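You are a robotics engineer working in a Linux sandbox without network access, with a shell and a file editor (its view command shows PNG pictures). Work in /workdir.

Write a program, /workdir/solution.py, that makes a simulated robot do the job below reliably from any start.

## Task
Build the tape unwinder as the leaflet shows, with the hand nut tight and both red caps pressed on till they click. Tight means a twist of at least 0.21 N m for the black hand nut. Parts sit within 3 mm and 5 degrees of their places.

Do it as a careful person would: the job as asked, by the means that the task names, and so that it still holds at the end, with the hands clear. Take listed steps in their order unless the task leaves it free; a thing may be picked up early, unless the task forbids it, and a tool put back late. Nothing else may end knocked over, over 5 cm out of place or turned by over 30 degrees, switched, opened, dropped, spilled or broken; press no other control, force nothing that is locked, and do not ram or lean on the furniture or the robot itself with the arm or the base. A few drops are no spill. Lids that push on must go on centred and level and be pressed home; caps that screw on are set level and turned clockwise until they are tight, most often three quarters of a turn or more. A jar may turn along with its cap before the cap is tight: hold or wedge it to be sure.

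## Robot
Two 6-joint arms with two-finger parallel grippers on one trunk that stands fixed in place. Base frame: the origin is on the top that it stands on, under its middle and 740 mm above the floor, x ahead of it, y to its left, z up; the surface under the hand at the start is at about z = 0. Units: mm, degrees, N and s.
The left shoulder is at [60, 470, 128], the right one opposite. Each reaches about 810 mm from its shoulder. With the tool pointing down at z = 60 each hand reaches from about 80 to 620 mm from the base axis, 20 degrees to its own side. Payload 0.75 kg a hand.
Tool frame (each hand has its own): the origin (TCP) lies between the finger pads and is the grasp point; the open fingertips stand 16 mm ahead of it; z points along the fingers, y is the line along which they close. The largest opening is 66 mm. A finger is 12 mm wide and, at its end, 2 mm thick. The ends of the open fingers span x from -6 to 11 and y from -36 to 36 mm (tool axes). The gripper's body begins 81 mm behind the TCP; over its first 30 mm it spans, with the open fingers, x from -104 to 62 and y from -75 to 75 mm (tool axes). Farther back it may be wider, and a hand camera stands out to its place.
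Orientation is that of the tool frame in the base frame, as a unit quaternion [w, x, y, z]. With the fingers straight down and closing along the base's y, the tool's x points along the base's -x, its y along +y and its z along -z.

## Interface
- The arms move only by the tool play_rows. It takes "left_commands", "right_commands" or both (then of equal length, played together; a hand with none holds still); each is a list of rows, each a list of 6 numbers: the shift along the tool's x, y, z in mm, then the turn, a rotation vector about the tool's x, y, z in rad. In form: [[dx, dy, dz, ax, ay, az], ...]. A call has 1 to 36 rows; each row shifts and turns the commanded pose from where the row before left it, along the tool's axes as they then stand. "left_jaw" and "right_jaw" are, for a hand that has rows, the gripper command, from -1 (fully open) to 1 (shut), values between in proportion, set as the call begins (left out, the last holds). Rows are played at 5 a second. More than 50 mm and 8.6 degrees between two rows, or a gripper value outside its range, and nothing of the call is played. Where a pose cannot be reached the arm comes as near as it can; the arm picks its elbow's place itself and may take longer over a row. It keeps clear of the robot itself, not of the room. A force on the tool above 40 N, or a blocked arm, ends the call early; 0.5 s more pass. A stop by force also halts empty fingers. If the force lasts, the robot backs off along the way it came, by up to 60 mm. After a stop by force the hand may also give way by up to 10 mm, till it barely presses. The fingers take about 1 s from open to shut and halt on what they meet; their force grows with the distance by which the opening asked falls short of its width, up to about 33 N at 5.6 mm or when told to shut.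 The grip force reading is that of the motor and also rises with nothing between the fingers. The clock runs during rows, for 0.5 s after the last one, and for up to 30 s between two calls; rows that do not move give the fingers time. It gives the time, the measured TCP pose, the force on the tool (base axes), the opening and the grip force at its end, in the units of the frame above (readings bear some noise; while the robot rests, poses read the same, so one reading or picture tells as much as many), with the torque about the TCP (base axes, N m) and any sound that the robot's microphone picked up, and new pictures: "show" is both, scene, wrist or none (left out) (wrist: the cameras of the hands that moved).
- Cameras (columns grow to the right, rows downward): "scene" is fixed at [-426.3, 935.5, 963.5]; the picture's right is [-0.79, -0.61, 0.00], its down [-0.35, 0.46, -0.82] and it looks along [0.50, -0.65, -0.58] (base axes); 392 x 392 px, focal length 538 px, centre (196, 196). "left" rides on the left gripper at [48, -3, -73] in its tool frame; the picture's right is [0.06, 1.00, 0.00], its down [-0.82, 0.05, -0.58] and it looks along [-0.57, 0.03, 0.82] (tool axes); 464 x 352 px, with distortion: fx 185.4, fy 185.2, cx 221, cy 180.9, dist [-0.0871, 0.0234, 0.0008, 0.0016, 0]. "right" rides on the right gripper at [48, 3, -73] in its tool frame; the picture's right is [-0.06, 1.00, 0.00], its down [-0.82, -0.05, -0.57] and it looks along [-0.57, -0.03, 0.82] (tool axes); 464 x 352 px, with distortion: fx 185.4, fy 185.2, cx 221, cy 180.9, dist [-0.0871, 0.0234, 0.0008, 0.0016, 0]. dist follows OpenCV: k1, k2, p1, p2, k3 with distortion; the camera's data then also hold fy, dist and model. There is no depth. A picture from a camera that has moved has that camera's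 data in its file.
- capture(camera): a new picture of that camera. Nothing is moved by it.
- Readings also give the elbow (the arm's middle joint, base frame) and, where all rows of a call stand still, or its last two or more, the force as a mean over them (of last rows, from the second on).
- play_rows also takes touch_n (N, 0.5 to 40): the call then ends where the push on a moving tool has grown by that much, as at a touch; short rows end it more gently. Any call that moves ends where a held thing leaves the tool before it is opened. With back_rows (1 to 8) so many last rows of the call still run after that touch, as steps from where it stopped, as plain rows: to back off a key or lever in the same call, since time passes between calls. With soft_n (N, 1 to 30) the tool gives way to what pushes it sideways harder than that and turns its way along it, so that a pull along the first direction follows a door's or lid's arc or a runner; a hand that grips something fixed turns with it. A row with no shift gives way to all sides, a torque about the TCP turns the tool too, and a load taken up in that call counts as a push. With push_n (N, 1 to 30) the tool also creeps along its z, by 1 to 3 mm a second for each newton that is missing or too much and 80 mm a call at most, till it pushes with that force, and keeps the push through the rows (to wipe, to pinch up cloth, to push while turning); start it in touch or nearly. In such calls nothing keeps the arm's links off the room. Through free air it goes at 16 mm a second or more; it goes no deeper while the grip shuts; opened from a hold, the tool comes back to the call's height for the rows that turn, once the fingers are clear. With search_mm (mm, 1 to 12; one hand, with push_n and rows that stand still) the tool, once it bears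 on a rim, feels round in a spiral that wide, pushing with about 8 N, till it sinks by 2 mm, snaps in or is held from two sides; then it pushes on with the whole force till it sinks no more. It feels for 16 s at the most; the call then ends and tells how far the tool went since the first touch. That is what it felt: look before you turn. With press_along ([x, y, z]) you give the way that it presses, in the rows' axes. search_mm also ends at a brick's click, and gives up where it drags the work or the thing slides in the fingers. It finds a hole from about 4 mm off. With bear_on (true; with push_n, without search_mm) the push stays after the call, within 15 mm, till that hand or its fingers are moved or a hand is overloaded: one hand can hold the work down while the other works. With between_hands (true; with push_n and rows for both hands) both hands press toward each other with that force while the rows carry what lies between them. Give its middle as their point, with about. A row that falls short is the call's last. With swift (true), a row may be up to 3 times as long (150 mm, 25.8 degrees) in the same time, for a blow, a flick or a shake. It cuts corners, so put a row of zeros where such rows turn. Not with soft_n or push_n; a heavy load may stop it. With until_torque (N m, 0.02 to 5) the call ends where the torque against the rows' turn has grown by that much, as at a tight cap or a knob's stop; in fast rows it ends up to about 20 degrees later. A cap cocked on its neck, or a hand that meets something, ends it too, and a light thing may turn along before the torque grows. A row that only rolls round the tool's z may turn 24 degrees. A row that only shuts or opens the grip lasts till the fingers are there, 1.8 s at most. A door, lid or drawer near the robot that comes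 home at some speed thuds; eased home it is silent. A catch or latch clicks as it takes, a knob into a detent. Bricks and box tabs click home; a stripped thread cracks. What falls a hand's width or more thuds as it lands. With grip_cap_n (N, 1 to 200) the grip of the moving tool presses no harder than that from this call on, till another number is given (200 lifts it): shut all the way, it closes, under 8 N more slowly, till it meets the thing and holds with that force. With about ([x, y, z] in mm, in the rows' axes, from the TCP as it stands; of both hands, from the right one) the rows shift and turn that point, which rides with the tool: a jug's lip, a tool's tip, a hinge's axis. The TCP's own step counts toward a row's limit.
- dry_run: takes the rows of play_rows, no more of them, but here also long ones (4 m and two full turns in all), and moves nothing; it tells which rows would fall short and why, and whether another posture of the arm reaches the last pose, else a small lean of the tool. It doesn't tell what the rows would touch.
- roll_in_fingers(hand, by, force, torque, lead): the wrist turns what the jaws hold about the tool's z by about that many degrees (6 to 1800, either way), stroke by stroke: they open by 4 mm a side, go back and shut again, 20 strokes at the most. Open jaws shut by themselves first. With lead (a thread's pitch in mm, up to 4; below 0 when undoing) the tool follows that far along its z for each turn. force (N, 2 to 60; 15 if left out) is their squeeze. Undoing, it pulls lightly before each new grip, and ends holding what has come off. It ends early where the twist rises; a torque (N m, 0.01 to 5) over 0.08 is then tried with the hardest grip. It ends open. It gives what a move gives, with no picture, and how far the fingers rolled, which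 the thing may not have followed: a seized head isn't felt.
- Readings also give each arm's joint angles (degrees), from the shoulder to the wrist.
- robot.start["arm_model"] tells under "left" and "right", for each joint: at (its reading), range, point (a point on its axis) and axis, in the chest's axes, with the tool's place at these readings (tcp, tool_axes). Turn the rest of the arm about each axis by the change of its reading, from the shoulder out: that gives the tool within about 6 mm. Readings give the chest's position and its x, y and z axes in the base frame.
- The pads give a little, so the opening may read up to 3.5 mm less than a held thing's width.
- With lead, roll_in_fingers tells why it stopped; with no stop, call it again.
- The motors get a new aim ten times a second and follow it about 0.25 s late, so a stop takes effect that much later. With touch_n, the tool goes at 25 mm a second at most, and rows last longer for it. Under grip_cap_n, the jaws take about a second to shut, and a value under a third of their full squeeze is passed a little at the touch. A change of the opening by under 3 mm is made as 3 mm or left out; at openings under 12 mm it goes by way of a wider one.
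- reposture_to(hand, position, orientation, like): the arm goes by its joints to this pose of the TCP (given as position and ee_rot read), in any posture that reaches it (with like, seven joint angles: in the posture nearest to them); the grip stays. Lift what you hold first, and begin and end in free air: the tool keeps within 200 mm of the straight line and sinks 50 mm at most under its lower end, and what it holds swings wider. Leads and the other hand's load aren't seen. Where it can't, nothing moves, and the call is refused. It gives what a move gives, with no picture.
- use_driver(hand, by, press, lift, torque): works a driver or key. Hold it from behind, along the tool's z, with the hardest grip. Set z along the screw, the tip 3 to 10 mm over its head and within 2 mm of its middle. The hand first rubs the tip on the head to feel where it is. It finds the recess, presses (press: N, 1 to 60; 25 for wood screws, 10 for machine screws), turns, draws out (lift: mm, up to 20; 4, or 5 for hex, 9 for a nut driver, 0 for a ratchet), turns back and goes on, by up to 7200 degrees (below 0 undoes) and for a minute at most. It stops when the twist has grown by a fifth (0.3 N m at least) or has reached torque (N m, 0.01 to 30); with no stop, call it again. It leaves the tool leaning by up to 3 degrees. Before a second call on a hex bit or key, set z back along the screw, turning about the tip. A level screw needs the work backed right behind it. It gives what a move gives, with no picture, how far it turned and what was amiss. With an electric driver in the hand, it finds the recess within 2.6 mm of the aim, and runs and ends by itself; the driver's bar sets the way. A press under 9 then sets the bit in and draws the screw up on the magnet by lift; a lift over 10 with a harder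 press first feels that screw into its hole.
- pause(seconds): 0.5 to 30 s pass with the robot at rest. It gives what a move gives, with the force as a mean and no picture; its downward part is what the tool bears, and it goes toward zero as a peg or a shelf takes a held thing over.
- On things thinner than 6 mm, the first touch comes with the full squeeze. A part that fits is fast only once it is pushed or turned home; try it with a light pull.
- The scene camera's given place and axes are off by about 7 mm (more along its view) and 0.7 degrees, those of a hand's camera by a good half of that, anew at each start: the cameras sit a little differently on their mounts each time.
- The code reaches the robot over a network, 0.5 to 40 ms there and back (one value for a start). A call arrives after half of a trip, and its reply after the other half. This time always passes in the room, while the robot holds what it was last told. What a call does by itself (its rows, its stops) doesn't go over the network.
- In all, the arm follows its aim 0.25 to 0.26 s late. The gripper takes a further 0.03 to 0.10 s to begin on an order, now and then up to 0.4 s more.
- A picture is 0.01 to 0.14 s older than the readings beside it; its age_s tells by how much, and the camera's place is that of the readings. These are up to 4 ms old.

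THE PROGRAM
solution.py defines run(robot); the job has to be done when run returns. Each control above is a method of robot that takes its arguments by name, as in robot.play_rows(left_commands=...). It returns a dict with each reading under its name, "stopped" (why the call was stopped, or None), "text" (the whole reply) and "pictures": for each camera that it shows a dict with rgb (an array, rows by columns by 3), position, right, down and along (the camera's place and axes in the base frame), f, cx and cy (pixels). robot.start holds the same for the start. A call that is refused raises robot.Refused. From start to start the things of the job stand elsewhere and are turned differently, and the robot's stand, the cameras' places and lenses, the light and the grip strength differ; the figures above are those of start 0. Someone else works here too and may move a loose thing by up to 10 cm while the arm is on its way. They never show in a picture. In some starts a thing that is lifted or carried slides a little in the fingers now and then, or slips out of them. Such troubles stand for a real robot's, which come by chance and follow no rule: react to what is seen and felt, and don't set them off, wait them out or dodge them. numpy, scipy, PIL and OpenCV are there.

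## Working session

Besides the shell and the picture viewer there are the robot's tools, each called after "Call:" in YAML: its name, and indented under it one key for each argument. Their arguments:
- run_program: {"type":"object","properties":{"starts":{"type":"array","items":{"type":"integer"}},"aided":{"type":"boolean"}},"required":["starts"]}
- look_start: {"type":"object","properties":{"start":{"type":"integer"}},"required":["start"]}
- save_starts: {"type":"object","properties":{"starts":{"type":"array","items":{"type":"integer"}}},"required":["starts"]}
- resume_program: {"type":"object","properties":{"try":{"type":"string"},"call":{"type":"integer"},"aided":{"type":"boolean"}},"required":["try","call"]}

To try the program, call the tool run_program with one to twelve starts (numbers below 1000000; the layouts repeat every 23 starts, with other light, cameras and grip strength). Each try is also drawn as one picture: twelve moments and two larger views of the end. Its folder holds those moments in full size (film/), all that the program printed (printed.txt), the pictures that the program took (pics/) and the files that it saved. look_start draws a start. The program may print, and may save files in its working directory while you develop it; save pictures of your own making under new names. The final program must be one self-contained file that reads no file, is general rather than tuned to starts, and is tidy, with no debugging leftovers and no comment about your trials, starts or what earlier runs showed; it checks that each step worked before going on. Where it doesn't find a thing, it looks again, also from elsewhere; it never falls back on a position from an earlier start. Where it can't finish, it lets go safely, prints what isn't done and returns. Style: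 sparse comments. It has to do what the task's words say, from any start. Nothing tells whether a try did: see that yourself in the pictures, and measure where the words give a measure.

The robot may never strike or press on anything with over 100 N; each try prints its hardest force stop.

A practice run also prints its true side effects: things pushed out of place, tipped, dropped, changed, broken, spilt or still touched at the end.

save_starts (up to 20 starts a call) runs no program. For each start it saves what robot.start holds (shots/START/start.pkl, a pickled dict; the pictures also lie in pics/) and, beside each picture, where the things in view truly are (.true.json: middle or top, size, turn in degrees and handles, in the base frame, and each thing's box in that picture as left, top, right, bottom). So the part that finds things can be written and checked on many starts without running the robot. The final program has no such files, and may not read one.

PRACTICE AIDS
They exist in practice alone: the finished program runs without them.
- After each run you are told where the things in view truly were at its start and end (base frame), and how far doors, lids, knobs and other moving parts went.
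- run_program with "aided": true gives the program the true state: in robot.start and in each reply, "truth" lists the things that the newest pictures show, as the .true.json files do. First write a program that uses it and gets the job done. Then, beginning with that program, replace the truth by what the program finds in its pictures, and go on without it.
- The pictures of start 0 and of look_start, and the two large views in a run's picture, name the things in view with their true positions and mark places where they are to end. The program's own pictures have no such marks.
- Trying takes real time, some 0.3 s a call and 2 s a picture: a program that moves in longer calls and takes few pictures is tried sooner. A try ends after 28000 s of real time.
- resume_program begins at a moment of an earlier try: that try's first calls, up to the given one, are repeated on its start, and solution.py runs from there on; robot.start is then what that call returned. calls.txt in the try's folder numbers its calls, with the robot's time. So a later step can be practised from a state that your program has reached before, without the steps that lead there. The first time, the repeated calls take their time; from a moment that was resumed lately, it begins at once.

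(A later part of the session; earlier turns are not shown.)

```bash
cd /workdir; ls runs | tail -15; cat dev/brief.py; cat dev/hooks.py; cat dev/drops.py
```

```text
018_start87
018_start89
018_start90
019_start100
019_start101
019_start102
019_start103
019_start104
019_start105
019_start106
019_start107
019_start108
019_start109
019_start110
019_start111
import sys,re,glob
for pat in sys.argv[1:]:
  for r in sorted(glob.glob('/workdir/runs/'+pat)):
    out=''; L=open(r+'/log.txt').read().split('\n'); base=[]
    for l in L:
        n=l[:4].strip(); t=l[4:].strip()
        if t.startswith('====='): out+=f" |{n} "+re.sub(r'^===== (\w+) (\w+).*',lambda m:m[2] if m[1] in('red','hand','guide') else m[1],t)
        elif t.startswith('TROUBLE'): out+=f" !{n}[{t[11:]}]"
        elif t.startswith(('STOPPED','REFUSED')): out+=f" !{n}[{t[:60]}]"
        elif t.startswith('SEEK'): out+=' '+t.split(']')[0]+']'
        elif t.startswith('HEARD'): out+=f" <{t[6:]}>"
        elif t.startswith('pick'):
            m=re.match(r'pick (\w)\w+ cost ([\d.]+) hold pitch (\d+) tool tilt (\d+)',t); out+=f" {m[1].upper()}"+(f"p{m[3]}" if m[3]!='0' else '')+(f"t{m[4]}" if int(m[4])>9 else '')
        elif t.startswith('lower gap'):
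            g=float(re.match(r'lower gap ([-\d.]+)',t)[1]); f=max([int(x) for x in re.findall(r'f(-?\d+)',t)]+[0])
            if g>2.5 or f>15: out+=f" g{g:.0f}f{f}@{n}"
        elif t.startswith('inspect'):
            m=re.match(r'inspect \(array\(\[(.*?)\]\).*score ([\d.]+)',t)
            out+=f" z{float(m[1].split(',')[2]):.1f}" if m else ' zNone'
        elif t.startswith('survey'): out+=' SURVEY'
        elif t.startswith('set_down'): out+=' SETDOWN'
        elif t.startswith('hold'):
            m=re.search(r'moved \[(.*?)\] ([\d.]+) score ([\d.]+)>([\d.]+)',t); d=sum(float(x)**2 for x in m[1].split())**.5
            if d>2.5 or float(m[2])>4: out+=f" slid{d:.0f}/{float(m[2]):.0f}@{n}"
            if float(m[4])<0.3: out+=f" LOW{m[4]}@{n}"
        elif t.startswith('base'):
            m=re.search(r'score ([\d.]+) n (\d+)',t)
            if int(m[2])>300: base.append(float(m[1]))
        elif t.startswith(('tighten','press')):
            if 'False' in t: out+=' '+t
        elif t.startswith('END'): out+=f' |{n} {t}'
        elif 'Traceback' in t: out+=' CRASH'
    print(r.split('/')[-1],f'base{sum(base)/max(1,len(base)):.2f}',out)


# ---- development only ----
import pickle, time, traceback, functools, os
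np.set_printoptions(precision=2, suppress=True, linewidth=220)
LOG = open('log.txt', 'w'); DEV = type('D', (), dict(n=0, t=0, pics=0, depth=0, truth=[], job=None, t0=time.time()))
def say(*a): print(f'{DEV.n:4d}', ' ' * DEV.depth, *a, file=LOG, flush=True)
class Logged:
    def __init__(s, r):
        s.r = r; s.start = r.start; s.Refused = r.Refused; s.f = open('log.pkl', 'wb'); s.put('start', {}, r.start)
    def put(s, n, k, d):
        pickle.dump((n, k, d), s.f); s.f.flush()
    def __getattr__(s, n):
        f = getattr(s.r, n)
        def g(**k):
            try: d = f(**k)
            except s.Refused as e: say('REFUSED', e); raise
            DEV.n += 1; DEV.t = d['time']; s.put(n, k, d)
            if d.get('pictures') and 'truth' in d: DEV.truth = d['truth']
            if d.get('stopped') and 'torque grew' not in d['stopped']: say('STOPPED', d['stopped'])
            if d.get('heard'): say('HEARD', d['heard'])
            return d
        return g
TRUE = {CORK: 'cork brake ring', BLUE: 'blue flange', ROLL: 'film roll', BLACK: 'black flange', SPACER: 'spacer collar', NUT: 'black hand nut', ROLLER: 'guide roller', CAP: 'post cap'}
def true_of(kind): return [(t['centre'], t['tilt']) for t in DEV.truth if t['name'] == TRUE[kind]] or ''
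def snap(v, things, name, at=None):
    im = cv2.resize(v.rgb, None, fx=3, fy=3, interpolation=cv2.INTER_CUBIC)
    for t in things:
        for u in v.project(t.outline(v, [o for o in things if o is not t])[0]): cv2.circle(im, tuple(((u * 3 + 1) * 16).astype(int)), 14, (255, 0, 255), -1, cv2.LINE_AA, 4)
    cv2.imwrite(f'v{DEV.n:03d}_{name}.jpg', im[::-1, ::-1, ::-1])
def brief(t): return 'None' if t is None else f'{t.middle} tilt {angle_between(t.axis, UP):.1f}'
def hook(cls, name, before=None, after=None):
    f = getattr(cls, name); static = isinstance(cls.__dict__[name], staticmethod)
    @functools.wraps(f)
    def g(*a, **k):
        c = before(*a, **k) if before else None
        DEV.depth += 1
        try: r = f(*a, **k)
        except Trouble as e:
            if not getattr(e, 'said', 0): say('TROUBLE in', name, e); e.said = 1
            raise
        finally: DEV.depth -= 1
        if after: after(c, r, *a, **k)
        return r
    setattr(cls, name, staticmethod(g) if static else g)
def keep(j, step):
    say('=====', step.kind.name, f't={DEV.t:.0f} real={time.time() - DEV.t0:.0f} cpu={time.process_time():.0f}')
    if j.bench:
        b = j.bench
        pickle.dump(dict(left=len(j.steps), top=b.top, clutter=b.clutter, cloud=b.cloud, base=(b.base.p, b.base.R), boards=[(x.p, x.R) for x in b.boards], loose=[(x.kind.name, x.p, x.R) for x in b.loose],
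                         arms=[(a.sight.offsets, a.sight.mount, a.sight.stated_mount, (a.parked, a.kin.stand, a.kin.shoulder)) for a in j.arms], model={k: a.robot.start[k] for k in ('arm_model',) for a in j.arms}), open(f'state{DEV.n:03d}.pkl', 'wb'))
hook(Job, 'fit', keep)
hook(Job, 'survey', None, lambda c, r, j: say('survey: base', j.bench.base.p, f'{np.degrees(heading(j.bench.base.R[:, 0])):.1f} boards {len(j.bench.boards)};', '; '.join(f'{p.kind.name} {p.middle.round().astype(int)} {angle_between(p.axis, UP):.0f}' for p in j.bench.loose)))
def a_search(c, r, b, kinds, views, *x):
    say('search', ' '.join(f"{p.kind.name.split()[-1] if len(kinds) > 1 else ''}{'*' if p in b.loose else ''}{s:.2f}" for s, p in r), *([brief(p) for s, p in r if p in b.loose] + [true_of(kinds[0])] if len(kinds) == 1 else []))
    if len(views) < 5 and views: snap(views[1], [p for s, p in r if p in b.loose], 'see')
hook(Bench, 'search', None, a_search)
hook(Job, 'pick', lambda j, m, v: say('pick', m.arm.side, f'cost {m.cost:.1f} hold pitch {angle_between(m.hold.axis, -UP):.0f} tool tilt {angle_between(m.pose[1][:, 2], -UP):.0f}', 'hold', m.hold.p, 'goal', m.goal.p), lambda c, r, j, m, v: say('width', m.arm.width))
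def a_feel(c, r, j, arm, view):
    h = arm.held; w = h.carried(*view.tool)
    say('hold', h.p, h.axis, 'moved', h.p - c.p, f'{angle_between(h.axis, c.axis):.1f} score {c.carried(*view.tool).score([view], [j.bench.base]):.2f}>{w.score([view], [j.bench.base]):.2f}', true_of(h.kind)); snap(view, [w, j.bench.base], 'held')
hook(Job, 'feel_out', lambda j, arm, v: arm.held, a_feel)
hook(Bench, 'track_base', lambda b, v, o=(): b.base, lambda c, r, b, v, o=(): say('base', r, (b.base.p - c.p)[:2], f'{np.degrees(heading((c.R.T @ b.base.R)[:, 0])):.2f} score {b.base.score(v, o):.2f} n {len(b.base.evidence(v, o))}'))
hook(Arm, 'settle', lambda a, *x, **k: DEV.n, lambda c, r, a, p, R, tol, way=-UP, point=np.zeros(3), **k: say('settle', DEV.n - c, 'miss', a.where(point) - p - R @ point, f'{np.degrees(norm(turn_vector(a.pose[1] @ R.T))):.1f}'))
TRACE = []
def a_shift(c, r, a, *x, **k): TRACE.append((a.pose, a.force))
hook(Arm, 'shift', None, a_shift)
hook(Arm, 'lower', lambda *a, **k: TRACE.clear(), lambda c, r, a, point, target, way=-UP: say(f'lower gap {r:.1f}:', ' '.join('{2:.0f}({0:.1f},{1:.1f})f{3:.0f}'.format(*(p + R @ point - target), -f @ way) for (p, R), f in TRACE)))
hook(Arm, 'seek', None, lambda c, r, a: say('SEEK', a.reply.get(f'the {a.side} tool went since the first touch'), a.force))
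hook(Arm, 'roll', None, lambda c, r, a, d, **k: say(f'roll {d:.0f} q {np.degrees(a.q[5]):.0f} M {a.twist} w {a.width} at', a.pose[0] - DEV.job.bench.on_pin(SPINDLE, 0), 'stop' if a.reply['stopped'] else ''))
def a_look(c, r, j, *a): DEV.views = r
hook(Job, 'look_at', None, a_look)
def a_insp(c, r, j, step):
    b = j.bench; say('inspect', None if r is None else (r.p - b.on_pin(step.pin, step.seat), f'tilt {angle_between(r.axis, UP):.1f} score {r.score(DEV.views, [b.base]):.2f}'), true_of(step.kind))
    for i, v in enumerate(DEV.views): snap(v, [b.base] + ([r] if r else []), f'insp{i}')
hook(Job, 'inspect', None, a_insp)
for name in ('tighten', 'press', 'set_down', 'put_on', 'locate', 'travel', 'align', 'bring'): hook(Job, name, None, (lambda name: lambda c, r, *a, **k: say(name, '->', r) if name in ('tighten', 'press', 'set_down') else None)(name))
_init = Job.__init__
def init(j, robot): _init(j, robot); DEV.job = j
Job.__init__ = init
_run = run
def run(robot):
    try: _run(Logged(robot))
    except Exception: say(traceback.format_exc()); raise
    say('END', f't={DEV.t:.0f} real={time.time() - DEV.t0:.0f} cpu={time.process_time():.0f} left', len(DEV.job.steps))
# practice only: lets go of the part at random moments, to exercise the recovery
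DROP_SHARE = 0.35
_plain = Logged.__getattr__
def _dropping(s, n):
    f = _plain(s, n)
    if n != 'play_rows': return f
    def g(**k):
        side = 'left' if 'left_commands' in k else 'right'; arm = next(a for a in DEV.job.arms if a.side == side); rows = k[side + '_commands']
        if not hasattr(DEV, 'rng'): DEV.rng = np.random.default_rng(int(abs(sum(s.start['right_position']) + sum(s.start['left_wrist_force'])) * 1000)); DEV.fuse = None; DEV.step = None
        if DEV.step != len(DEV.job.steps):
            DEV.step = len(DEV.job.steps); DEV.fuse = int(DEV.rng.integers(2, 42)) if DEV.rng.random() < DROP_SHARE * (1.3 if DEV.step <= 6 else 0.8) else None
        if arm.held and DEV.fuse is not None and len(rows) > 3 and side + '_jaw' not in k and 'push_n' not in k and 'touch_n' not in k:
            if DEV.fuse < len(rows):
                m, DEV.fuse = DEV.fuse, None
                if m: s.r.play_rows(**{side + '_commands': rows[:m]})
                s.r.play_rows(**{side + '_commands': [[0.0] * 6] * 2, side + '_jaw': 1 - (arm.width + 5) / 33})
                d = f(**{side + '_commands': [[0.0] * 6] * 3, side + '_jaw': 1.0, 'show': k['show']})
                say('INJECTED DROP at', d[side + '_position'], 'width', d[side + '_grip_width'])
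                return dict(d, stopped='the held thing left the tool')
            DEV.fuse -= len(rows)
        return f(**k)
    return g
Logged.__getattr__ = _dropping
```

```bash
cd /workdir; cat src/a_geom.py src/b_view.py src/c_calib.py src/d_shape.py src/da_parts.py
```

```text
"""Builds the tape unwinder: cork ring, blue flange, film roll, black flange, spacer, hand nut,
two guide rollers and two caps. All positions come from the hand cameras."""
import copy
import itertools
from contextlib import suppress
from dataclasses import dataclass, replace
from functools import cached_property, partial

import cv2
import numpy as np
from scipy.spatial import cKDTree
from scipy.spatial.transform import Rotation

UP = np.array([0.0, 0.0, 1.0])
TOOL_DOWN = np.diag([-1.0, 1.0, -1.0])
rad = np.radians


class Trouble(Exception):
    """A step did not work out; `dropped` is a part as it was when it left the fingers."""

    def __init__(self, reason, dropped=None):
        super().__init__(reason)
        self.dropped = dropped


def norm(v):
    return np.linalg.norm(v, axis=-1)


def unit(v):
    return v / np.maximum(norm(v), 1e-12)[..., None]


def turn(vector):
    return Rotation.from_rotvec(vector).as_matrix()


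def turn_vector(matrix):
    return Rotation.from_matrix(matrix).as_rotvec()


def rot_x(a):
    c, s = np.cos(a), np.sin(a)
    return np.array([[1, 0, 0], [0, c, -s], [0, s, c]])


def rot_y(a):
    c, s = np.cos(a), np.sin(a)
    return np.array([[c, 0, s], [0, 1, 0], [-s, 0, c]])


def rot_z(a):
    c, s = np.cos(a), np.sin(a)
    return np.array([[c, -s, 0], [s, c, 0], [0, 0, 1]])


def heading(v):
    return np.arctan2(v[1], v[0])


def angle_between(a, b):
    return np.degrees(np.arccos(np.clip(np.dot(a, b), -1, 1)))


def frame_along(axis):
    """The least turn that takes z to the axis."""
    side = np.cross(UP, axis)
    if norm(side) < 1e-9:
        return np.eye(3) if axis[2] > 0 else TOOL_DOWN.copy()
    return turn(unit(side) * np.arctan2(norm(side), axis[2]))


def lattice(step, *reaches):
    """All points of a grid that reaches so far to both sides along each axis."""
    return step * np.array(list(itertools.product(*(range(-round(r / step), round(r / step) + 1) for r in reaches))))


def tool_frame(yaw, pitch=0.0, roll=0.0):
    """Fingers down, then pitched up toward the heading `yaw`."""
    return rot_z(yaw) @ rot_y(-pitch) @ rot_x(roll) @ TOOL_DOWN


class Kinematics:
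    """A six-joint arm with a spherical wrist, measured out from the robot's own arm model."""
    JOINTS = [0, 1, 3, 4, 5, 6]

    def __init__(self, start, side):
        model = start["arm_model"][side]
        points = np.array(model["point"])
        self.limits = rad(model["range"])[self.JOINTS]
        self.spin = np.sign(model["axis"][0][2])
        self.shoulder, self.stand = points[1] + [0, 0, round(start["chest position"][2])], np.eye(3)
        upper = points[3] - points[1]
        self.upper = norm(upper)
        self.fore = norm(points[5] - points[3])
        self.hand = norm(model["tcp"] - points[5])
        self.crank = np.arctan2(np.dot(upper, np.cross(model["axis"][1], UP)), upper[2]) - rad(model["at"][1])

    def chain(self, q):
        """Tool position and axes, then a point on each joint and its axis."""
        waist = self.stand @ rot_z(self.spin * q[0])
        elbow = self.shoulder + waist @ rot_y(q[1] + self.crank)[:, 2] * self.upper
        fore = waist @ rot_y(q[1] + q[2])
        wrist = elbow + fore[:, 2] * self.fore
        rolled = fore @ rot_z(self.spin * q[3])
        tool = rolled @ rot_y(q[4]) @ rot_z(self.spin * q[5])
        points = np.array([self.shoulder, self.shoulder, elbow, wrist, wrist, wrist])
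        axes = np.array([self.spin * waist[:, 2], waist[:, 1], waist[:, 1], self.spin * fore[:, 2], rolled[:, 1],
                         self.spin * tool[:, 2]])
        return wrist + tool[:, 2] * self.hand, tool, points, axes

    def pose(self, q):
        return self.chain(q)[:2]

    def jacobian(self, q, at=None):
        p, _, points, axes = self.chain(q)
        return np.vstack([np.cross(axes, (p if at is None else at) - points).T, axes.T])

    def place_wrist(self, wrist):
        """The first three joints for this wrist position, or None."""
        w = (wrist - self.shoulder) @ self.stand
        c = (w @ w - self.upper ** 2 - self.fore ** 2) / (2 * self.upper * self.fore)
        if abs(c) >= 1:
            return None
        bend = np.arccos(c)
        lean = np.arctan2(norm(w[:2]), w[2]) - np.arctan2(self.fore * np.sin(bend), self.upper + self.fore * c)
        return np.array([self.spin * heading(w), lean - self.crank, bend + self.crank])

    def solve(self, p, R):
        q = self.place_wrist(p - R[:, 2] * self.hand)
        if q is None:
            return None
        m = (self.stand @ rot_z(self.spin * q[0]) @ rot_y(q[1] + q[2])).T @ R
        return np.r_[q, self.spin * heading(m[:, 2]), np.arccos(np.clip(m[2, 2], -1, 1)),
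                     self.spin * np.arctan2(m[2, 1], -m[2, 0])]

    def leeway(self, q):
        """By how many degrees the joints stay off their ends and off postures in which the arm steers badly."""
        if q is None:
            return -np.inf
        return np.degrees(min(*(q - self.limits[:, 0]), *(self.limits[:, 1] - q), (q[2] - self.crank - rad(15)) / 2,
                              q[4] - rad(8), rad(105) - abs(q[3])))

    def sweep(self, q0, q1, count):
        """Joint angles on the way, with the wrist going round the shoulder and the tool keeping its slope."""
        ends = []
        for q in (q0, q1):
            w = self.chain(q)[2][3] - self.shoulder
            ends.append(np.array([norm(w[:2]), heading(w), w[2], q[3], q[1] + q[2] + q[4], q[5]]))
        path = []
        for t in np.arange(1, count + 1) / count:
            r, a, z, roll, slope, spin = ends[0] + (ends[1] - ends[0]) * t
            q = self.place_wrist(self.shoulder + [r * np.cos(a), r * np.sin(a), z])
            path.append(np.r_[q, roll, slope - q[1] - q[2], spin])
        return path


class Lens:
    def __init__(self, picture):
        self.focal = np.array([picture["f"], picture.get("fy", picture["f"])])
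        self.centre = np.array([picture["cx"], picture["cy"]]) - 0.5
        self.dist = np.array(picture.get("dist", np.zeros(5)), float)

    def project(self, points):
        depth = np.maximum(points[..., 2], 1e-3)
        x, y = np.clip(points[..., 0] / depth, -2, 2), np.clip(points[..., 1] / depth, -2, 2)
        k1, k2, p1, p2, k3 = self.dist
        r = x * x + y * y
        gain = 1 + r * (k1 + r * (k2 + r * k3))
        bent = np.stack([x * gain + 2 * p1 * x * y + p2 * (r + 2 * x * x),
                         y * gain + 2 * p2 * x * y + p1 * (r + 2 * y * y)], -1)
        return bent * self.focal + self.centre

    def rays(self, pixels):
        pixels = np.asarray(pixels, float)
        rays = np.ones(pixels.shape[:-1] + (3,))
        rays[..., :2] = (pixels - self.centre) / self.focal
        for _ in range(10):
            rays[..., :2] += (pixels - self.project(rays)) / self.focal
        return unit(rays)


def sample(image, pixels, mode=cv2.INTER_LINEAR):
    flat = pixels.reshape(-1, 2).astype(np.float32)
    padded = np.zeros((len(flat) // 256 + 1, 256, 2), np.float32)
    padded.reshape(-1, 2)[:len(flat)] = flat
    values = cv2.remap(image, padded, None, mode, borderMode=cv2.BORDER_REPLICATE)
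    return values.reshape(-1, *image.shape[2:])[:len(flat)].reshape(pixels.shape[:-1] + image.shape[2:])


class View:
    """A picture with the camera's place (p) and axes (R); `clear` marks what the fingers leave free."""

    def __init__(self, rgb, lens, p=None, R=None):
        self.rgb, self.lens, self.p, self.R = rgb, lens, p, R
        self.image = cv2.GaussianBlur(rgb.astype(np.float32), (0, 0), 0.6)
        self.clear = np.pad(np.ones((rgb.shape[0] - 8, rgb.shape[1] - 8), np.uint8), 4)

    @cached_property
    def ridges(self):
        """For eight directions of the normal, from 0 to 255: how clearly an edge runs through each pixel."""
        right, down = (cv2.Sobel(self.image, -1, *order) / 8 for order in ((1, 0), (0, 1)))
        slopes = [norm(right * np.float32(np.cos(a)) + down * np.float32(np.sin(a))) ** 2 for a in np.arange(8) * np.pi / 8]
        peaks = cv2.dilate(slopes[0] + slopes[4], np.ones((3, 3)))
        maps = [slopes[i] / (peaks + 3 * slopes[i - 4] + 6 ** 2) for i in range(8)]
        return np.uint8([255 * cv2.GaussianBlur(ridge ** 2, (0, 0), 0.7) for ridge in maps])

    def project(self, points):
        return self.lens.project((points - self.p) @ self.R)

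    def rays(self, pixels):
        return self.lens.rays(pixels) @ self.R.T

    def sees(self, points):
        return sample(self.clear, self.project(points), cv2.INTER_NEAREST) > 0

    def on_plane(self, pixels, height):
        rays = self.rays(pixels)
        return self.p + rays * ((height - self.p[2]) / np.minimum(rays[..., 2], -1e-3))[..., None]

    def outline(self, points, tangents):
        """Pixels, their normals, and how each point's shift moves its pixel."""
        pixels = self.project(points + np.vstack([np.zeros(3), np.eye(3) * 0.01])[:, None])
        slope = (pixels[1:] - pixels[0]) * 100
        along = unit(np.einsum("knc,nk->nc", slope, tangents))
        return pixels[0], np.c_[along[:, 1], -along[:, 0]], slope

    def votes(self, points, tangents, shifts):
        """For each shift of an outline, how many of its points come to lie on edges."""
        pixels, normals, slope = self.outline(points, tangents)
        rows, columns = self.clear.shape
        x, y = (np.clip(shifts @ slope[..., i] + pixels[:, i] + 0.5, 0, size - 1).astype(int)
                for i, size in enumerate((columns, rows)))
        direction = np.round(heading(normals.T) * 8 / np.pi).astype(int) % 8
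        return self.ridges.take((direction * rows + y) * columns + x).sum(1) / 255

    def edges(self, pixels, normals, reach):
        """The offset to the nearest strong edge along each normal, and its strength."""
        steps = np.arange(-np.ceil(reach * 2) - 2, np.ceil(reach * 2) + 3) * 0.5
        line = pixels[:, None] + normals[:, None] * steps[:, None]
        along = np.c_[-normals[:, 1], normals[:, 0]][:, None] * 0.7
        profile = (sample(self.image, line + along, cv2.INTER_CUBIC) + sample(self.image, line - along, cv2.INTER_CUBIC))
        strength = norm(profile[:, 2:] - profile[:, :-2]) / 2
        before, here, after = strength[:, :-2], strength[:, 1:-1], strength[:, 2:]
        worth = np.sqrt(here) * (here >= before) * (here > after) * np.exp(-0.5 * (steps[2:-2] / (0.7 * reach)) ** 2)
        at = np.arange(len(pixels)), worth.argmax(1)
        bend = np.minimum(before[at] - 2 * here[at] + after[at], -1e-6)
        offset = steps[2:-2][at[1]] + 0.25 * np.clip((before[at] - after[at]) / bend, -1, 1)
        return offset, here[at] * (worth[at] > 0)

    def equations(self, points, tangents, pivot, reach):
        """Normal equations for the shift and turn about `pivot` that bring an outline onto its edges."""
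        if len(points) < 4:
            return np.zeros((6, 6)), np.zeros(6)
        pixels, normals, slope = self.outline(points, tangents)
        offset, strength = self.edges(pixels, normals, reach)
        weight = strength ** 2 / (strength ** 2 + 8 ** 2) / (1 + (offset / (0.3 * reach)) ** 2) ** 2 / 0.5 ** 2
        slope = np.einsum("knc,nc->nk", slope, normals)
        jacobian = np.c_[slope, np.cross(points - pivot, slope)]
        return jacobian.T @ (jacobian * weight[:, None]), jacobian.T @ (offset * weight)

    def agreement(self, points, tangents):
        """From 0 to 1 for each point of an outline: whether an edge peaks there and runs along it."""
        if len(points) < 4:
            return np.zeros(0)
        pixels, normals, _ = self.outline(points, tangents)
        offset, strength = self.edges(pixels, normals, 1.5)
        along = np.c_[-normals[:, 1], normals[:, 0]]
        pixels = pixels + normals * offset[:, None]
        lengthwise = norm(sample(self.image, pixels + along / 2) - sample(self.image, pixels - along / 2))
        return strength ** 2 / (strength ** 2 + 8 * lengthwise ** 2 + 6 ** 2) * np.exp(-0.5 * (offset / 0.8) ** 2)


def segment(a, b, spacing):
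    count = max(2, int(norm(b - a) / spacing))
    return a + (b - a) * ((np.arange(count) + 0.5) / count)[:, None], np.tile(unit(b - a), (count, 1))


def join(pieces):
    return tuple(np.concatenate(column) for column in zip(*pieces))


# The outline of a finger as the hand camera sees it: far edge, tip, near edge (tool axes, y from the pad).
FINGER = np.array([[-16.15, 4.07, -24.0], [-1.55, 0.0, 16.3], [8.1, 0.46, 17.96], [15.43, 18.2, -20.0]])
FINGER_KNUCKLE = np.array([18.6, 25.9, -36.5])


def finger_outline(width):
    pieces = []
    for side in (1, -1):
        corners = (FINGER + [0, width / 2, 0]) * [1, side, 1]
        for a, b in zip(corners, corners[1:]):
            pieces.append(segment(a + unit(b - a) * 1.2, b - unit(b - a) * 1.2, 1.0))
    return join(pieces)


def camera_axes(picture):
    return Rotation.from_matrix(np.array([picture["right"], picture["down"], picture["along"]]).T).as_matrix()


class Sight:
    """Where a hand and its camera truly are over the bench, given what the motors read."""

    def __init__(self, start, side):
        self.side, self.kin, self.stated_kin = side, Kinematics(start, side), Kinematics(start, side)
        picture = start["pictures"][side]
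        self.lens = Lens(picture)
        rows, columns = picture["rgb"].shape[:2]
        self.pixel_rays = self.lens.rays(np.stack(np.meshgrid(np.arange(columns), np.arange(rows)), -1))
        self.offsets = np.zeros(6)
        self.stated_mount = self.mount_in(start)
        self.mount = self.stated_mount

    def read_joints(self, reply):
        return rad(reply[self.side + "_joint angles"])[Kinematics.JOINTS]

    def finer_joints(self, reply, p, R):
        """Stated poses have more digits than the joint readings."""
        joints, finer = self.read_joints(reply), self.stated_kin.solve(np.asarray(p), R)
        return finer if finer is not None and np.abs(finer - joints).max() < rad(1) else joints

    def mount_in(self, reply):
        p, R = self.stated_kin.pose(self.read_joints(reply))
        picture = reply["pictures"][self.side]
        return (picture["position"] - p) @ R, R.T @ camera_axes(picture)

    def average_mount(self, replies):
        mounts = [self.mount_in(reply) for reply in replies]
        self.stated_mount = (np.mean([p for p, _ in mounts], 0),
                             Rotation.from_matrix([R for _, R in mounts]).mean().as_matrix())
        self.mount = self.stated_mount

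    def view(self, reply):
        picture = reply["pictures"][self.side]
        view = View(picture["rgb"], self.lens)
        view.sight, view.width = self, reply[self.side + "_grip_width"]
        R = camera_axes(picture) @ self.stated_mount[1].T
        view.q = self.finer_joints(reply, picture["position"] - R @ self.stated_mount[0], R)
        self.place(view)
        view.clear = view.clear * self.past_fingers(view.width)
        return view

    def place(self, view):
        view.tool = p, R = self.kin.pose(view.q + self.offsets)
< truncated lines 346-404 >
...ides(lever):
    """How a shift and a turn about some pivot shift and turn a point at this lever from it."""
    return np.block([[np.eye(3), np.cross(np.eye(3), lever).T], [np.zeros((3, 3)), np.eye(3)]])


class Calibration:
    """Solves for the joint offsets and camera mounts of both arms, and for how the robot stands on the bench."""
    SPREAD = np.r_[np.tile(np.r_[rad([1, 0.5, 0.5, 3, 3, 3]), [5] * 3, rad([0.3] * 3)], 2), 2, rad([0.4, 0.4])]

    def __init__(self, sights, replies):
        self.sights, self.views, self.fingers = sights, [], []
        for sight in sights:
            mine = [reply for reply in replies if sight.side in reply["pictures"]]
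            sight.average_mount(mine)
            average = View(np.mean([reply["pictures"][sight.side]["rgb"] for reply in mine], 0), sight.lens)
            average.width = np.median([reply[sight.side + "_grip_width"] for reply in mine])
            sight.fit_mount(average)
            self.fingers.append(average)
            self.views += [sight.view(reply) for reply in mine]
        self.x = np.zeros(len(self.SPREAD))
        self.x[6:9], self.x[18:21] = (sight.mount[0] - sight.stated_mount[0] for sight in sights)
        self.advance(0)
        self.matches = match_features(self.views)
        for iteration in range(18):
            self.advance(np.linalg.solve(*self.equations(max(0.4, 10 * 0.7 ** iteration))))
        if np.sum(np.abs(self.misses()[0]) < 0.4) < 300:
            raise Trouble("the hand cameras could not be calibrated")

    def effect(self, view):
        """How the unknowns shift and turn the view's camera."""
        effect, at = np.zeros((6, len(self.x))), 12 * self.sights.index(view.sight)
        effect[:, at:at + 6] = view.sight.kin.jacobian(view.q + view.sight.offsets, view.p)
        effect[:3, at + 6:at + 9] = effect[3:, at + 9:at + 12] = view.tool[1]
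        effect[:, 24:] = slides(view.p)[:, 2:5]
        return effect

    def ray_pairs(self):
        first, second, a, b = self.matches
        places, axes = np.array([v.p for v in self.views]), np.array([v.R for v in self.views])
        return (places[first], places[second] - places[first],
                np.einsum("nij,nj->ni", axes[first], a), np.einsum("nij,nj->ni", axes[second], b))

    def misses(self):
        """By how many pixels matched rays pass each other, and the slopes of that."""
        _, gap, a, b = self.ray_pairs()
        across, effect = np.cross(a, b), np.array([self.effect(view) for view in self.views])
        scale = self.sights[0].lens.focal[0] / np.hypot(norm(np.cross(gap, a)), norm(np.cross(gap, b)))
        slopes = (np.einsum("nk,nkx->nx", np.c_[-across, np.cross(a, np.cross(b, gap))], effect[self.matches[0]])
                  + np.einsum("nk,nkx->nx", np.c_[across, np.cross(b, np.cross(gap, a))], effect[self.matches[1]]))
        return np.sum(gap * across, 1) * scale, slopes * scale[:, None]

    def equations(self, tolerance):
        miss, slopes = self.misses()
        weight = 1 / (1 + (miss / tolerance) ** 2) ** 2 / (1.5 * tolerance) ** 2
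        H = slopes.T @ (slopes * weight[:, None]) + np.diag(self.SPREAD ** -2)
        g = -slopes.T @ (weight * miss) - self.x / self.SPREAD ** 2
        for at, sight, average in zip((slice(6, 12), slice(18, 24)), self.sights, self.fingers):
            average.p, average.R = sight.mount
            finger_H, finger_g = average.equations(*finger_outline(average.width), average.p, 2)
            H[at, at] += finger_H
            g[at] -= finger_g
        return H, g

    def advance(self, step):
        self.x += step
        for sight, x in zip(self.sights, self.x[:24].reshape(2, 12)):
            sight.kin.stand = turn([*self.x[25:], 0])
            sight.kin.shoulder = sight.kin.stand @ sight.stated_kin.shoulder + UP * self.x[24]
            sight.offsets = x[:6].copy()
            sight.mount = sight.stated_mount[0] + x[6:9], turn(x[9:]) @ sight.stated_mount[1]
        for view in self.views:
            view.sight.place(view)

    def refine(self, plates):
        """Adds the edges of plates whose size and height are known, and slides these along."""
        views, count = [views_of(plate.middle, self.views, 16) for plate in plates], len(self.x)
        for reach in (4, 4, 3, 3, 2, 2, 1.5, 1.5, 1.5):
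            H, g = (np.pad(term, (0, 3 * len(plates))) for term in self.equations(0.4))
            for i, plate in enumerate(plates):
                for view in views[i]:
                    edge_H, edge_g = view.equations(*plate.outline(view), view.p, reach)
                    effect = np.pad(-self.effect(view), ((0, 0), (0, 3 * len(plates))))
                    effect[:, count + 3 * i:count + 3 * i + 3] = slides(view.p - plate.p)[:, [0, 1, 5]]
                    H += effect.T @ edge_H @ effect
                    g += effect.T @ edge_g
            step = np.linalg.solve(H + 1e-6 * np.eye(len(g)), g)
            self.advance(step[:count])
            for plate, (x, y, yaw) in zip(plates, step[count:].reshape(-1, 3)):
                plate.p, plate.R = plate.p + [x, y, 0], rot_z(yaw) @ plate.R

    def cloud(self):
        origin, gap, a, b = self.ray_pairs()
        across = np.cross(a, b)
        depth = np.sum(np.cross(gap, b) * across, 1) / np.maximum(norm(across), 1e-6) ** 2
        return (origin + a * depth[:, None])[(np.abs(self.misses()[0]) < 0.5) & (norm(across) > 0.2) & (depth > 0)]


def circle(centre, radius, spacing):
    count = int(np.clip(2 * np.pi * radius / spacing, 16, 90))
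    a = np.arange(count) * 2 * np.pi / count
    return (centre + radius * np.c_[np.cos(a), np.sin(a), 0 * a]), np.c_[-np.sin(a), np.cos(a), 0 * a]


def within_radius(start, way, radius):
    """The stretch of each ray that lies within a radius of the z axis."""
    a, b = np.sum(way[:, :2] ** 2, 1) + 1e-9, np.sum(start[:, :2] * way[:, :2], 1)
    root = np.sqrt(np.maximum(b * b - a * (np.sum(start[:, :2] ** 2, 1) - radius ** 2), 0))
    return (-b - root) / a, (-b + root) / a


def within_slab(start, way, low, high):
    a, b = (low - start) / (way + 1e-9), (high - start) / (way + 1e-9)
    return np.minimum(a, b), np.maximum(a, b)


class Turned:
    """A round thing, given by its profile (radius, height) and the radius of its bore."""

    def __init__(self, profile, bore=0.0, foot=(0, 0, 0), blind=False):
        self.profile, self.bore, self.foot, self.blind = profile, bore, np.array(foot, float), blind
        self.sections = [(min(r0, r1), z0, z1) for (r0, z0), (r1, z1) in zip(profile, profile[1:]) if z1 > z0]
        self.radius, self.height = np.max(profile, 0)
        self.waist = next((radius + bore) / 2 for radius, _, top in self.sections if top > self.height / 2)

    def outline(self, eye, spacing):
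        rims = self.profile + [(self.bore, z) for z in (0, self.height)[:2 - self.blind] if self.bore]
        pieces = [circle(self.foot + UP * z, radius, spacing) for radius, z in rims]
        toward = eye - self.foot
        for (radius, bottom), (next_radius, top) in zip(self.profile, self.profile[1:]):
            if radius == next_radius and norm(toward[:2]) > 1.5 * radius:
                for side in (1, -1):
                    edge = rot_z(heading(toward) + side * np.arccos(radius / norm(toward[:2])))[:, 0] * radius
                    pieces.append(segment(self.foot + edge + UP * bottom, self.foot + edge + UP * top, spacing))
        return join(pieces)

    def first_hit(self, start, way, grow):
        """How far along each ray it is met; 1 if it is not."""
        start, hit = start - self.foot, np.ones(len(start))
        hole = within_radius(start, way, 0 if self.blind else max(self.bore - grow, 0))
        for radius, bottom, top in self.sections:
            a, b = within_radius(start, way, radius + grow)
            c, d = within_slab(start[:, 2], way[:, 2], bottom - grow, top + grow)
            enter, leave = np.maximum(np.maximum(a, c), 0), np.minimum(np.minimum(b, d), 1)
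            met = (enter < leave) & ((enter < hole[0]) | (leave > hole[1]))
            hit[met] = np.minimum(hit, enter)[met]
        return hit


class Plate:
    def __init__(self, length, width, bottom, top):
        self.low, self.high = np.array([-length / 2, -width / 2, bottom]), np.array([length / 2, width / 2, top])
        self.radius, self.height = norm(self.high), top

    def outline(self, eye, spacing):
        corners = self.high * [[1, 1, 1], [-1, 1, 1], [-1, -1, 1], [1, -1, 1]]
        return join([segment(a, b, 2 * spacing) for a, b in zip(corners, np.roll(corners, 1, 0))])

    def first_hit(self, start, way, grow):
        enter, leave = within_slab(start, way, self.low - grow, self.high + grow)
        enter = np.maximum(enter.max(1), 0)
        return np.where(enter < np.minimum(leave.min(1), 1), enter, 1)


class Thing:
    """Shapes at a place (p) with axes (R)."""

    def __init__(self, shapes, p, R, kind=None):
        self.shapes, self.p, self.R, self.kind = shapes, np.array(p, float), R, kind

    @property
    def axis(self):
        return self.R[:, 2]

    @property
    def middle(self):
        return self.p + self.axis * self.shapes[0].height / 2

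    @property
    def wall(self):
        """A ring of points inside its material."""
        return self.middle + circle(np.zeros(3), self.shapes[0].waist, 5)[0] @ self.R.T

    def at(self, p, R):
        return Thing(self.shapes, p, R, self.kind)

    def moved(self, step):
        """Itself after a shift and a turn about its middle."""
        rotation = turn(step[3:])
        return self.at(self.middle + step[:3] + rotation @ (self.p - self.middle), rotation @ self.R)

    def carried(self, p, R):
        """From the axes of a tool at this pose into those of the room."""
        return self.at(p + R @ self.p, R @ self.R)

    def relative(self, p, R):
        return self.carried(-p @ R, R.T)

    def flipped(self):
        return self.at(self.p + self.axis * self.shapes[0].height, self.R @ TOOL_DOWN)

    def first_hit(self, start, end, grow):
        start, way = (start - self.p) @ self.R, (end - start) @ self.R
        return np.min([shape.first_hit(start, way, grow) for shape in self.shapes], 0)

    def hides(self, points, eye, grow=-0.05):
        return self.first_hit(points, eye, grow) < 1

    def outline(self, view, others=()):
        """The points of its edges that the view can see, and their directions."""
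        spacing = 2.5 * norm(view.p - self.p) / view.lens.focal[0]
        points, tangents = join([shape.outline((view.p - self.p) @ self.R, spacing) for shape in self.shapes])
        points, tangents = self.p + points @ self.R.T, tangents @ self.R.T
        seen = view.sees(points) & ~self.hides(points, view.p)
        for other in others:
            seen &= ~other.hides(points, view.p, 1.0)
        return points[seen], tangents[seen]

    def matched(self, views, shifts, others=()):
        """The share of its outline that lies on edges at the best of the shifts, and itself there."""
        votes, count = np.zeros(len(shifts)), 10
        for view in views:
            points, tangents = self.outline(view, others)
            few = slice(None, None, 1 + len(points) // 120)
            if len(points):
                votes += view.votes(points[few], tangents[few], shifts) * few.step
                count += len(points)
        return votes.max() / count, self.at(self.p + shifts[votes.argmax()], self.R)

    def fitted(self, views, spread, others=(), reaches=(3, 2.5, 2, 2, 1.5, 1.5)):
        """Itself, moved onto its edges in the views; `spread` is how far it may be off, in shift and turn."""
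        thing, moved, stiffness = self, np.zeros(6), np.diag(np.asarray(spread, float) ** -2)
        for reach in reaches:
            terms = [view.equations(*thing.outline(view, others), thing.middle, reach) for view in views]
            step = np.linalg.solve(stiffness + sum(H for H, _ in terms), sum(g for _, g in terms) - stiffness @ moved)
            moved += step
            thing = thing.moved(step)
        return thing

    def evidence(self, views, others=()):
        """For each visible point of its outline, from 0 to 1: whether the picture has an edge there."""
        return np.concatenate([[]] + [view.agreement(*self.outline(view, others)) for view in views])

    def shows_through(self, views, behind):
        """How clearly the views show those edges of another thing that it would have to hide."""
        evidence = [[]]
        for view in views:
            points, tangents = behind.outline(view)
            hidden = self.hides(points, view.p, -1.0)
            evidence.append(view.agreement(points[hidden], tangents[hidden]))
        evidence = np.concatenate(evidence)
        return evidence.sum() / (len(evidence) + 10)

    def score(self, views, others=()):
        evidence = self.evidence(views, others)
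        return evidence.sum() / (len(evidence) + 10)


@dataclass(eq=False)
class Kind:
    name: str
    shape: Turned
    colour: tuple  # shares of red and green
    shade: int  # 1 if lighter than what it lies on, -1 if darker
    level: float  # the height at which it shows best from above
    grip_height: float
    grip_width: float
    grip_offset: float = 0.0
    reversible: bool = True

    @property
    def opening(self):
        return self.grip_width + 17

    @property
    def release(self):
        """A finger inside the roll has little room beside the spindle."""
        return self.grip_width + 7 if self.grip_offset else self.opening

    def at(self, p, R):
        return Thing([self.shape], p, R, self)


GREY = (0.333, 0.333)
CORK = Kind("cork ring", Turned([(23, 0), (23, 12)], 6.4), (0.47, 0.35), 0, 10, 9, 45)
BLUE = Kind("blue flange", Turned([(58, 0), (58, 4), (37.5, 4), (37.5, 9), (12.4, 9), (12.4, 27)], 6.4),
            (0.17, 0.28), 0, 10, 19, 25, reversible=False)
ROLL = Kind("film roll", Turned([(55, 0), (55, 30)], 37.8), (0.35, 0.345), 1, 28, 23, 17, 46.5)
BLACK = Kind("black flange", Turned([(37, 0), (37, 5), (58, 5), (58, 9), (15.3, 9), (15.3, 25)], 6.4),
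             GREY, -1, 10, 18.5, 31, reversible=False)
SPACER = Kind("spacer collar", Turned([(12, 0), (12, 12)], 6.4), GREY, 1, 10, 9, 23)
NUT = Kind("hand nut", Turned([(9.5, 0), (9.5, 5.5), (14.3, 5.5), (14.3, 18)], 3.7), GREY, -1, 16, 11.5, 28,
           reversible=False)
ROLLER = Kind("guide roller", Turned([(13, 0), (13, 1.5), (11.3, 1.5), (11.3, 30.5), (13, 30.5), (13, 32)], 4.3),
              GREY, 1, 28, 21, 22)
CAP = Kind("red cap", Turned([(9, 0), (9, 13), (6, 16)], 4, blind=True), (0.58, 0.22), 0, 16, 10.5, 17, reversible=False)

SPINDLE = Turned([(5.9, 0), (5.9, 74), (3.6, 74), (3.6, 94)], foot=(-40, 0, 16))
POSTS = [Turned([(3.9, 0), (3.9, 41)], foot=(75, y, 16)) for y in (32, -32)]
BASE_PLATE = Plate(219.4, 118.4, 0, 15.7)
KIT_BOARD = Plate(280, 260, 0, 8)
TRUNK = Turned([(62, 0), (62, 110), (35, 110), (35, 390)])
TURRET = Turned([(120, 0), (120, 85), (80, 85), (80, 390)])
```

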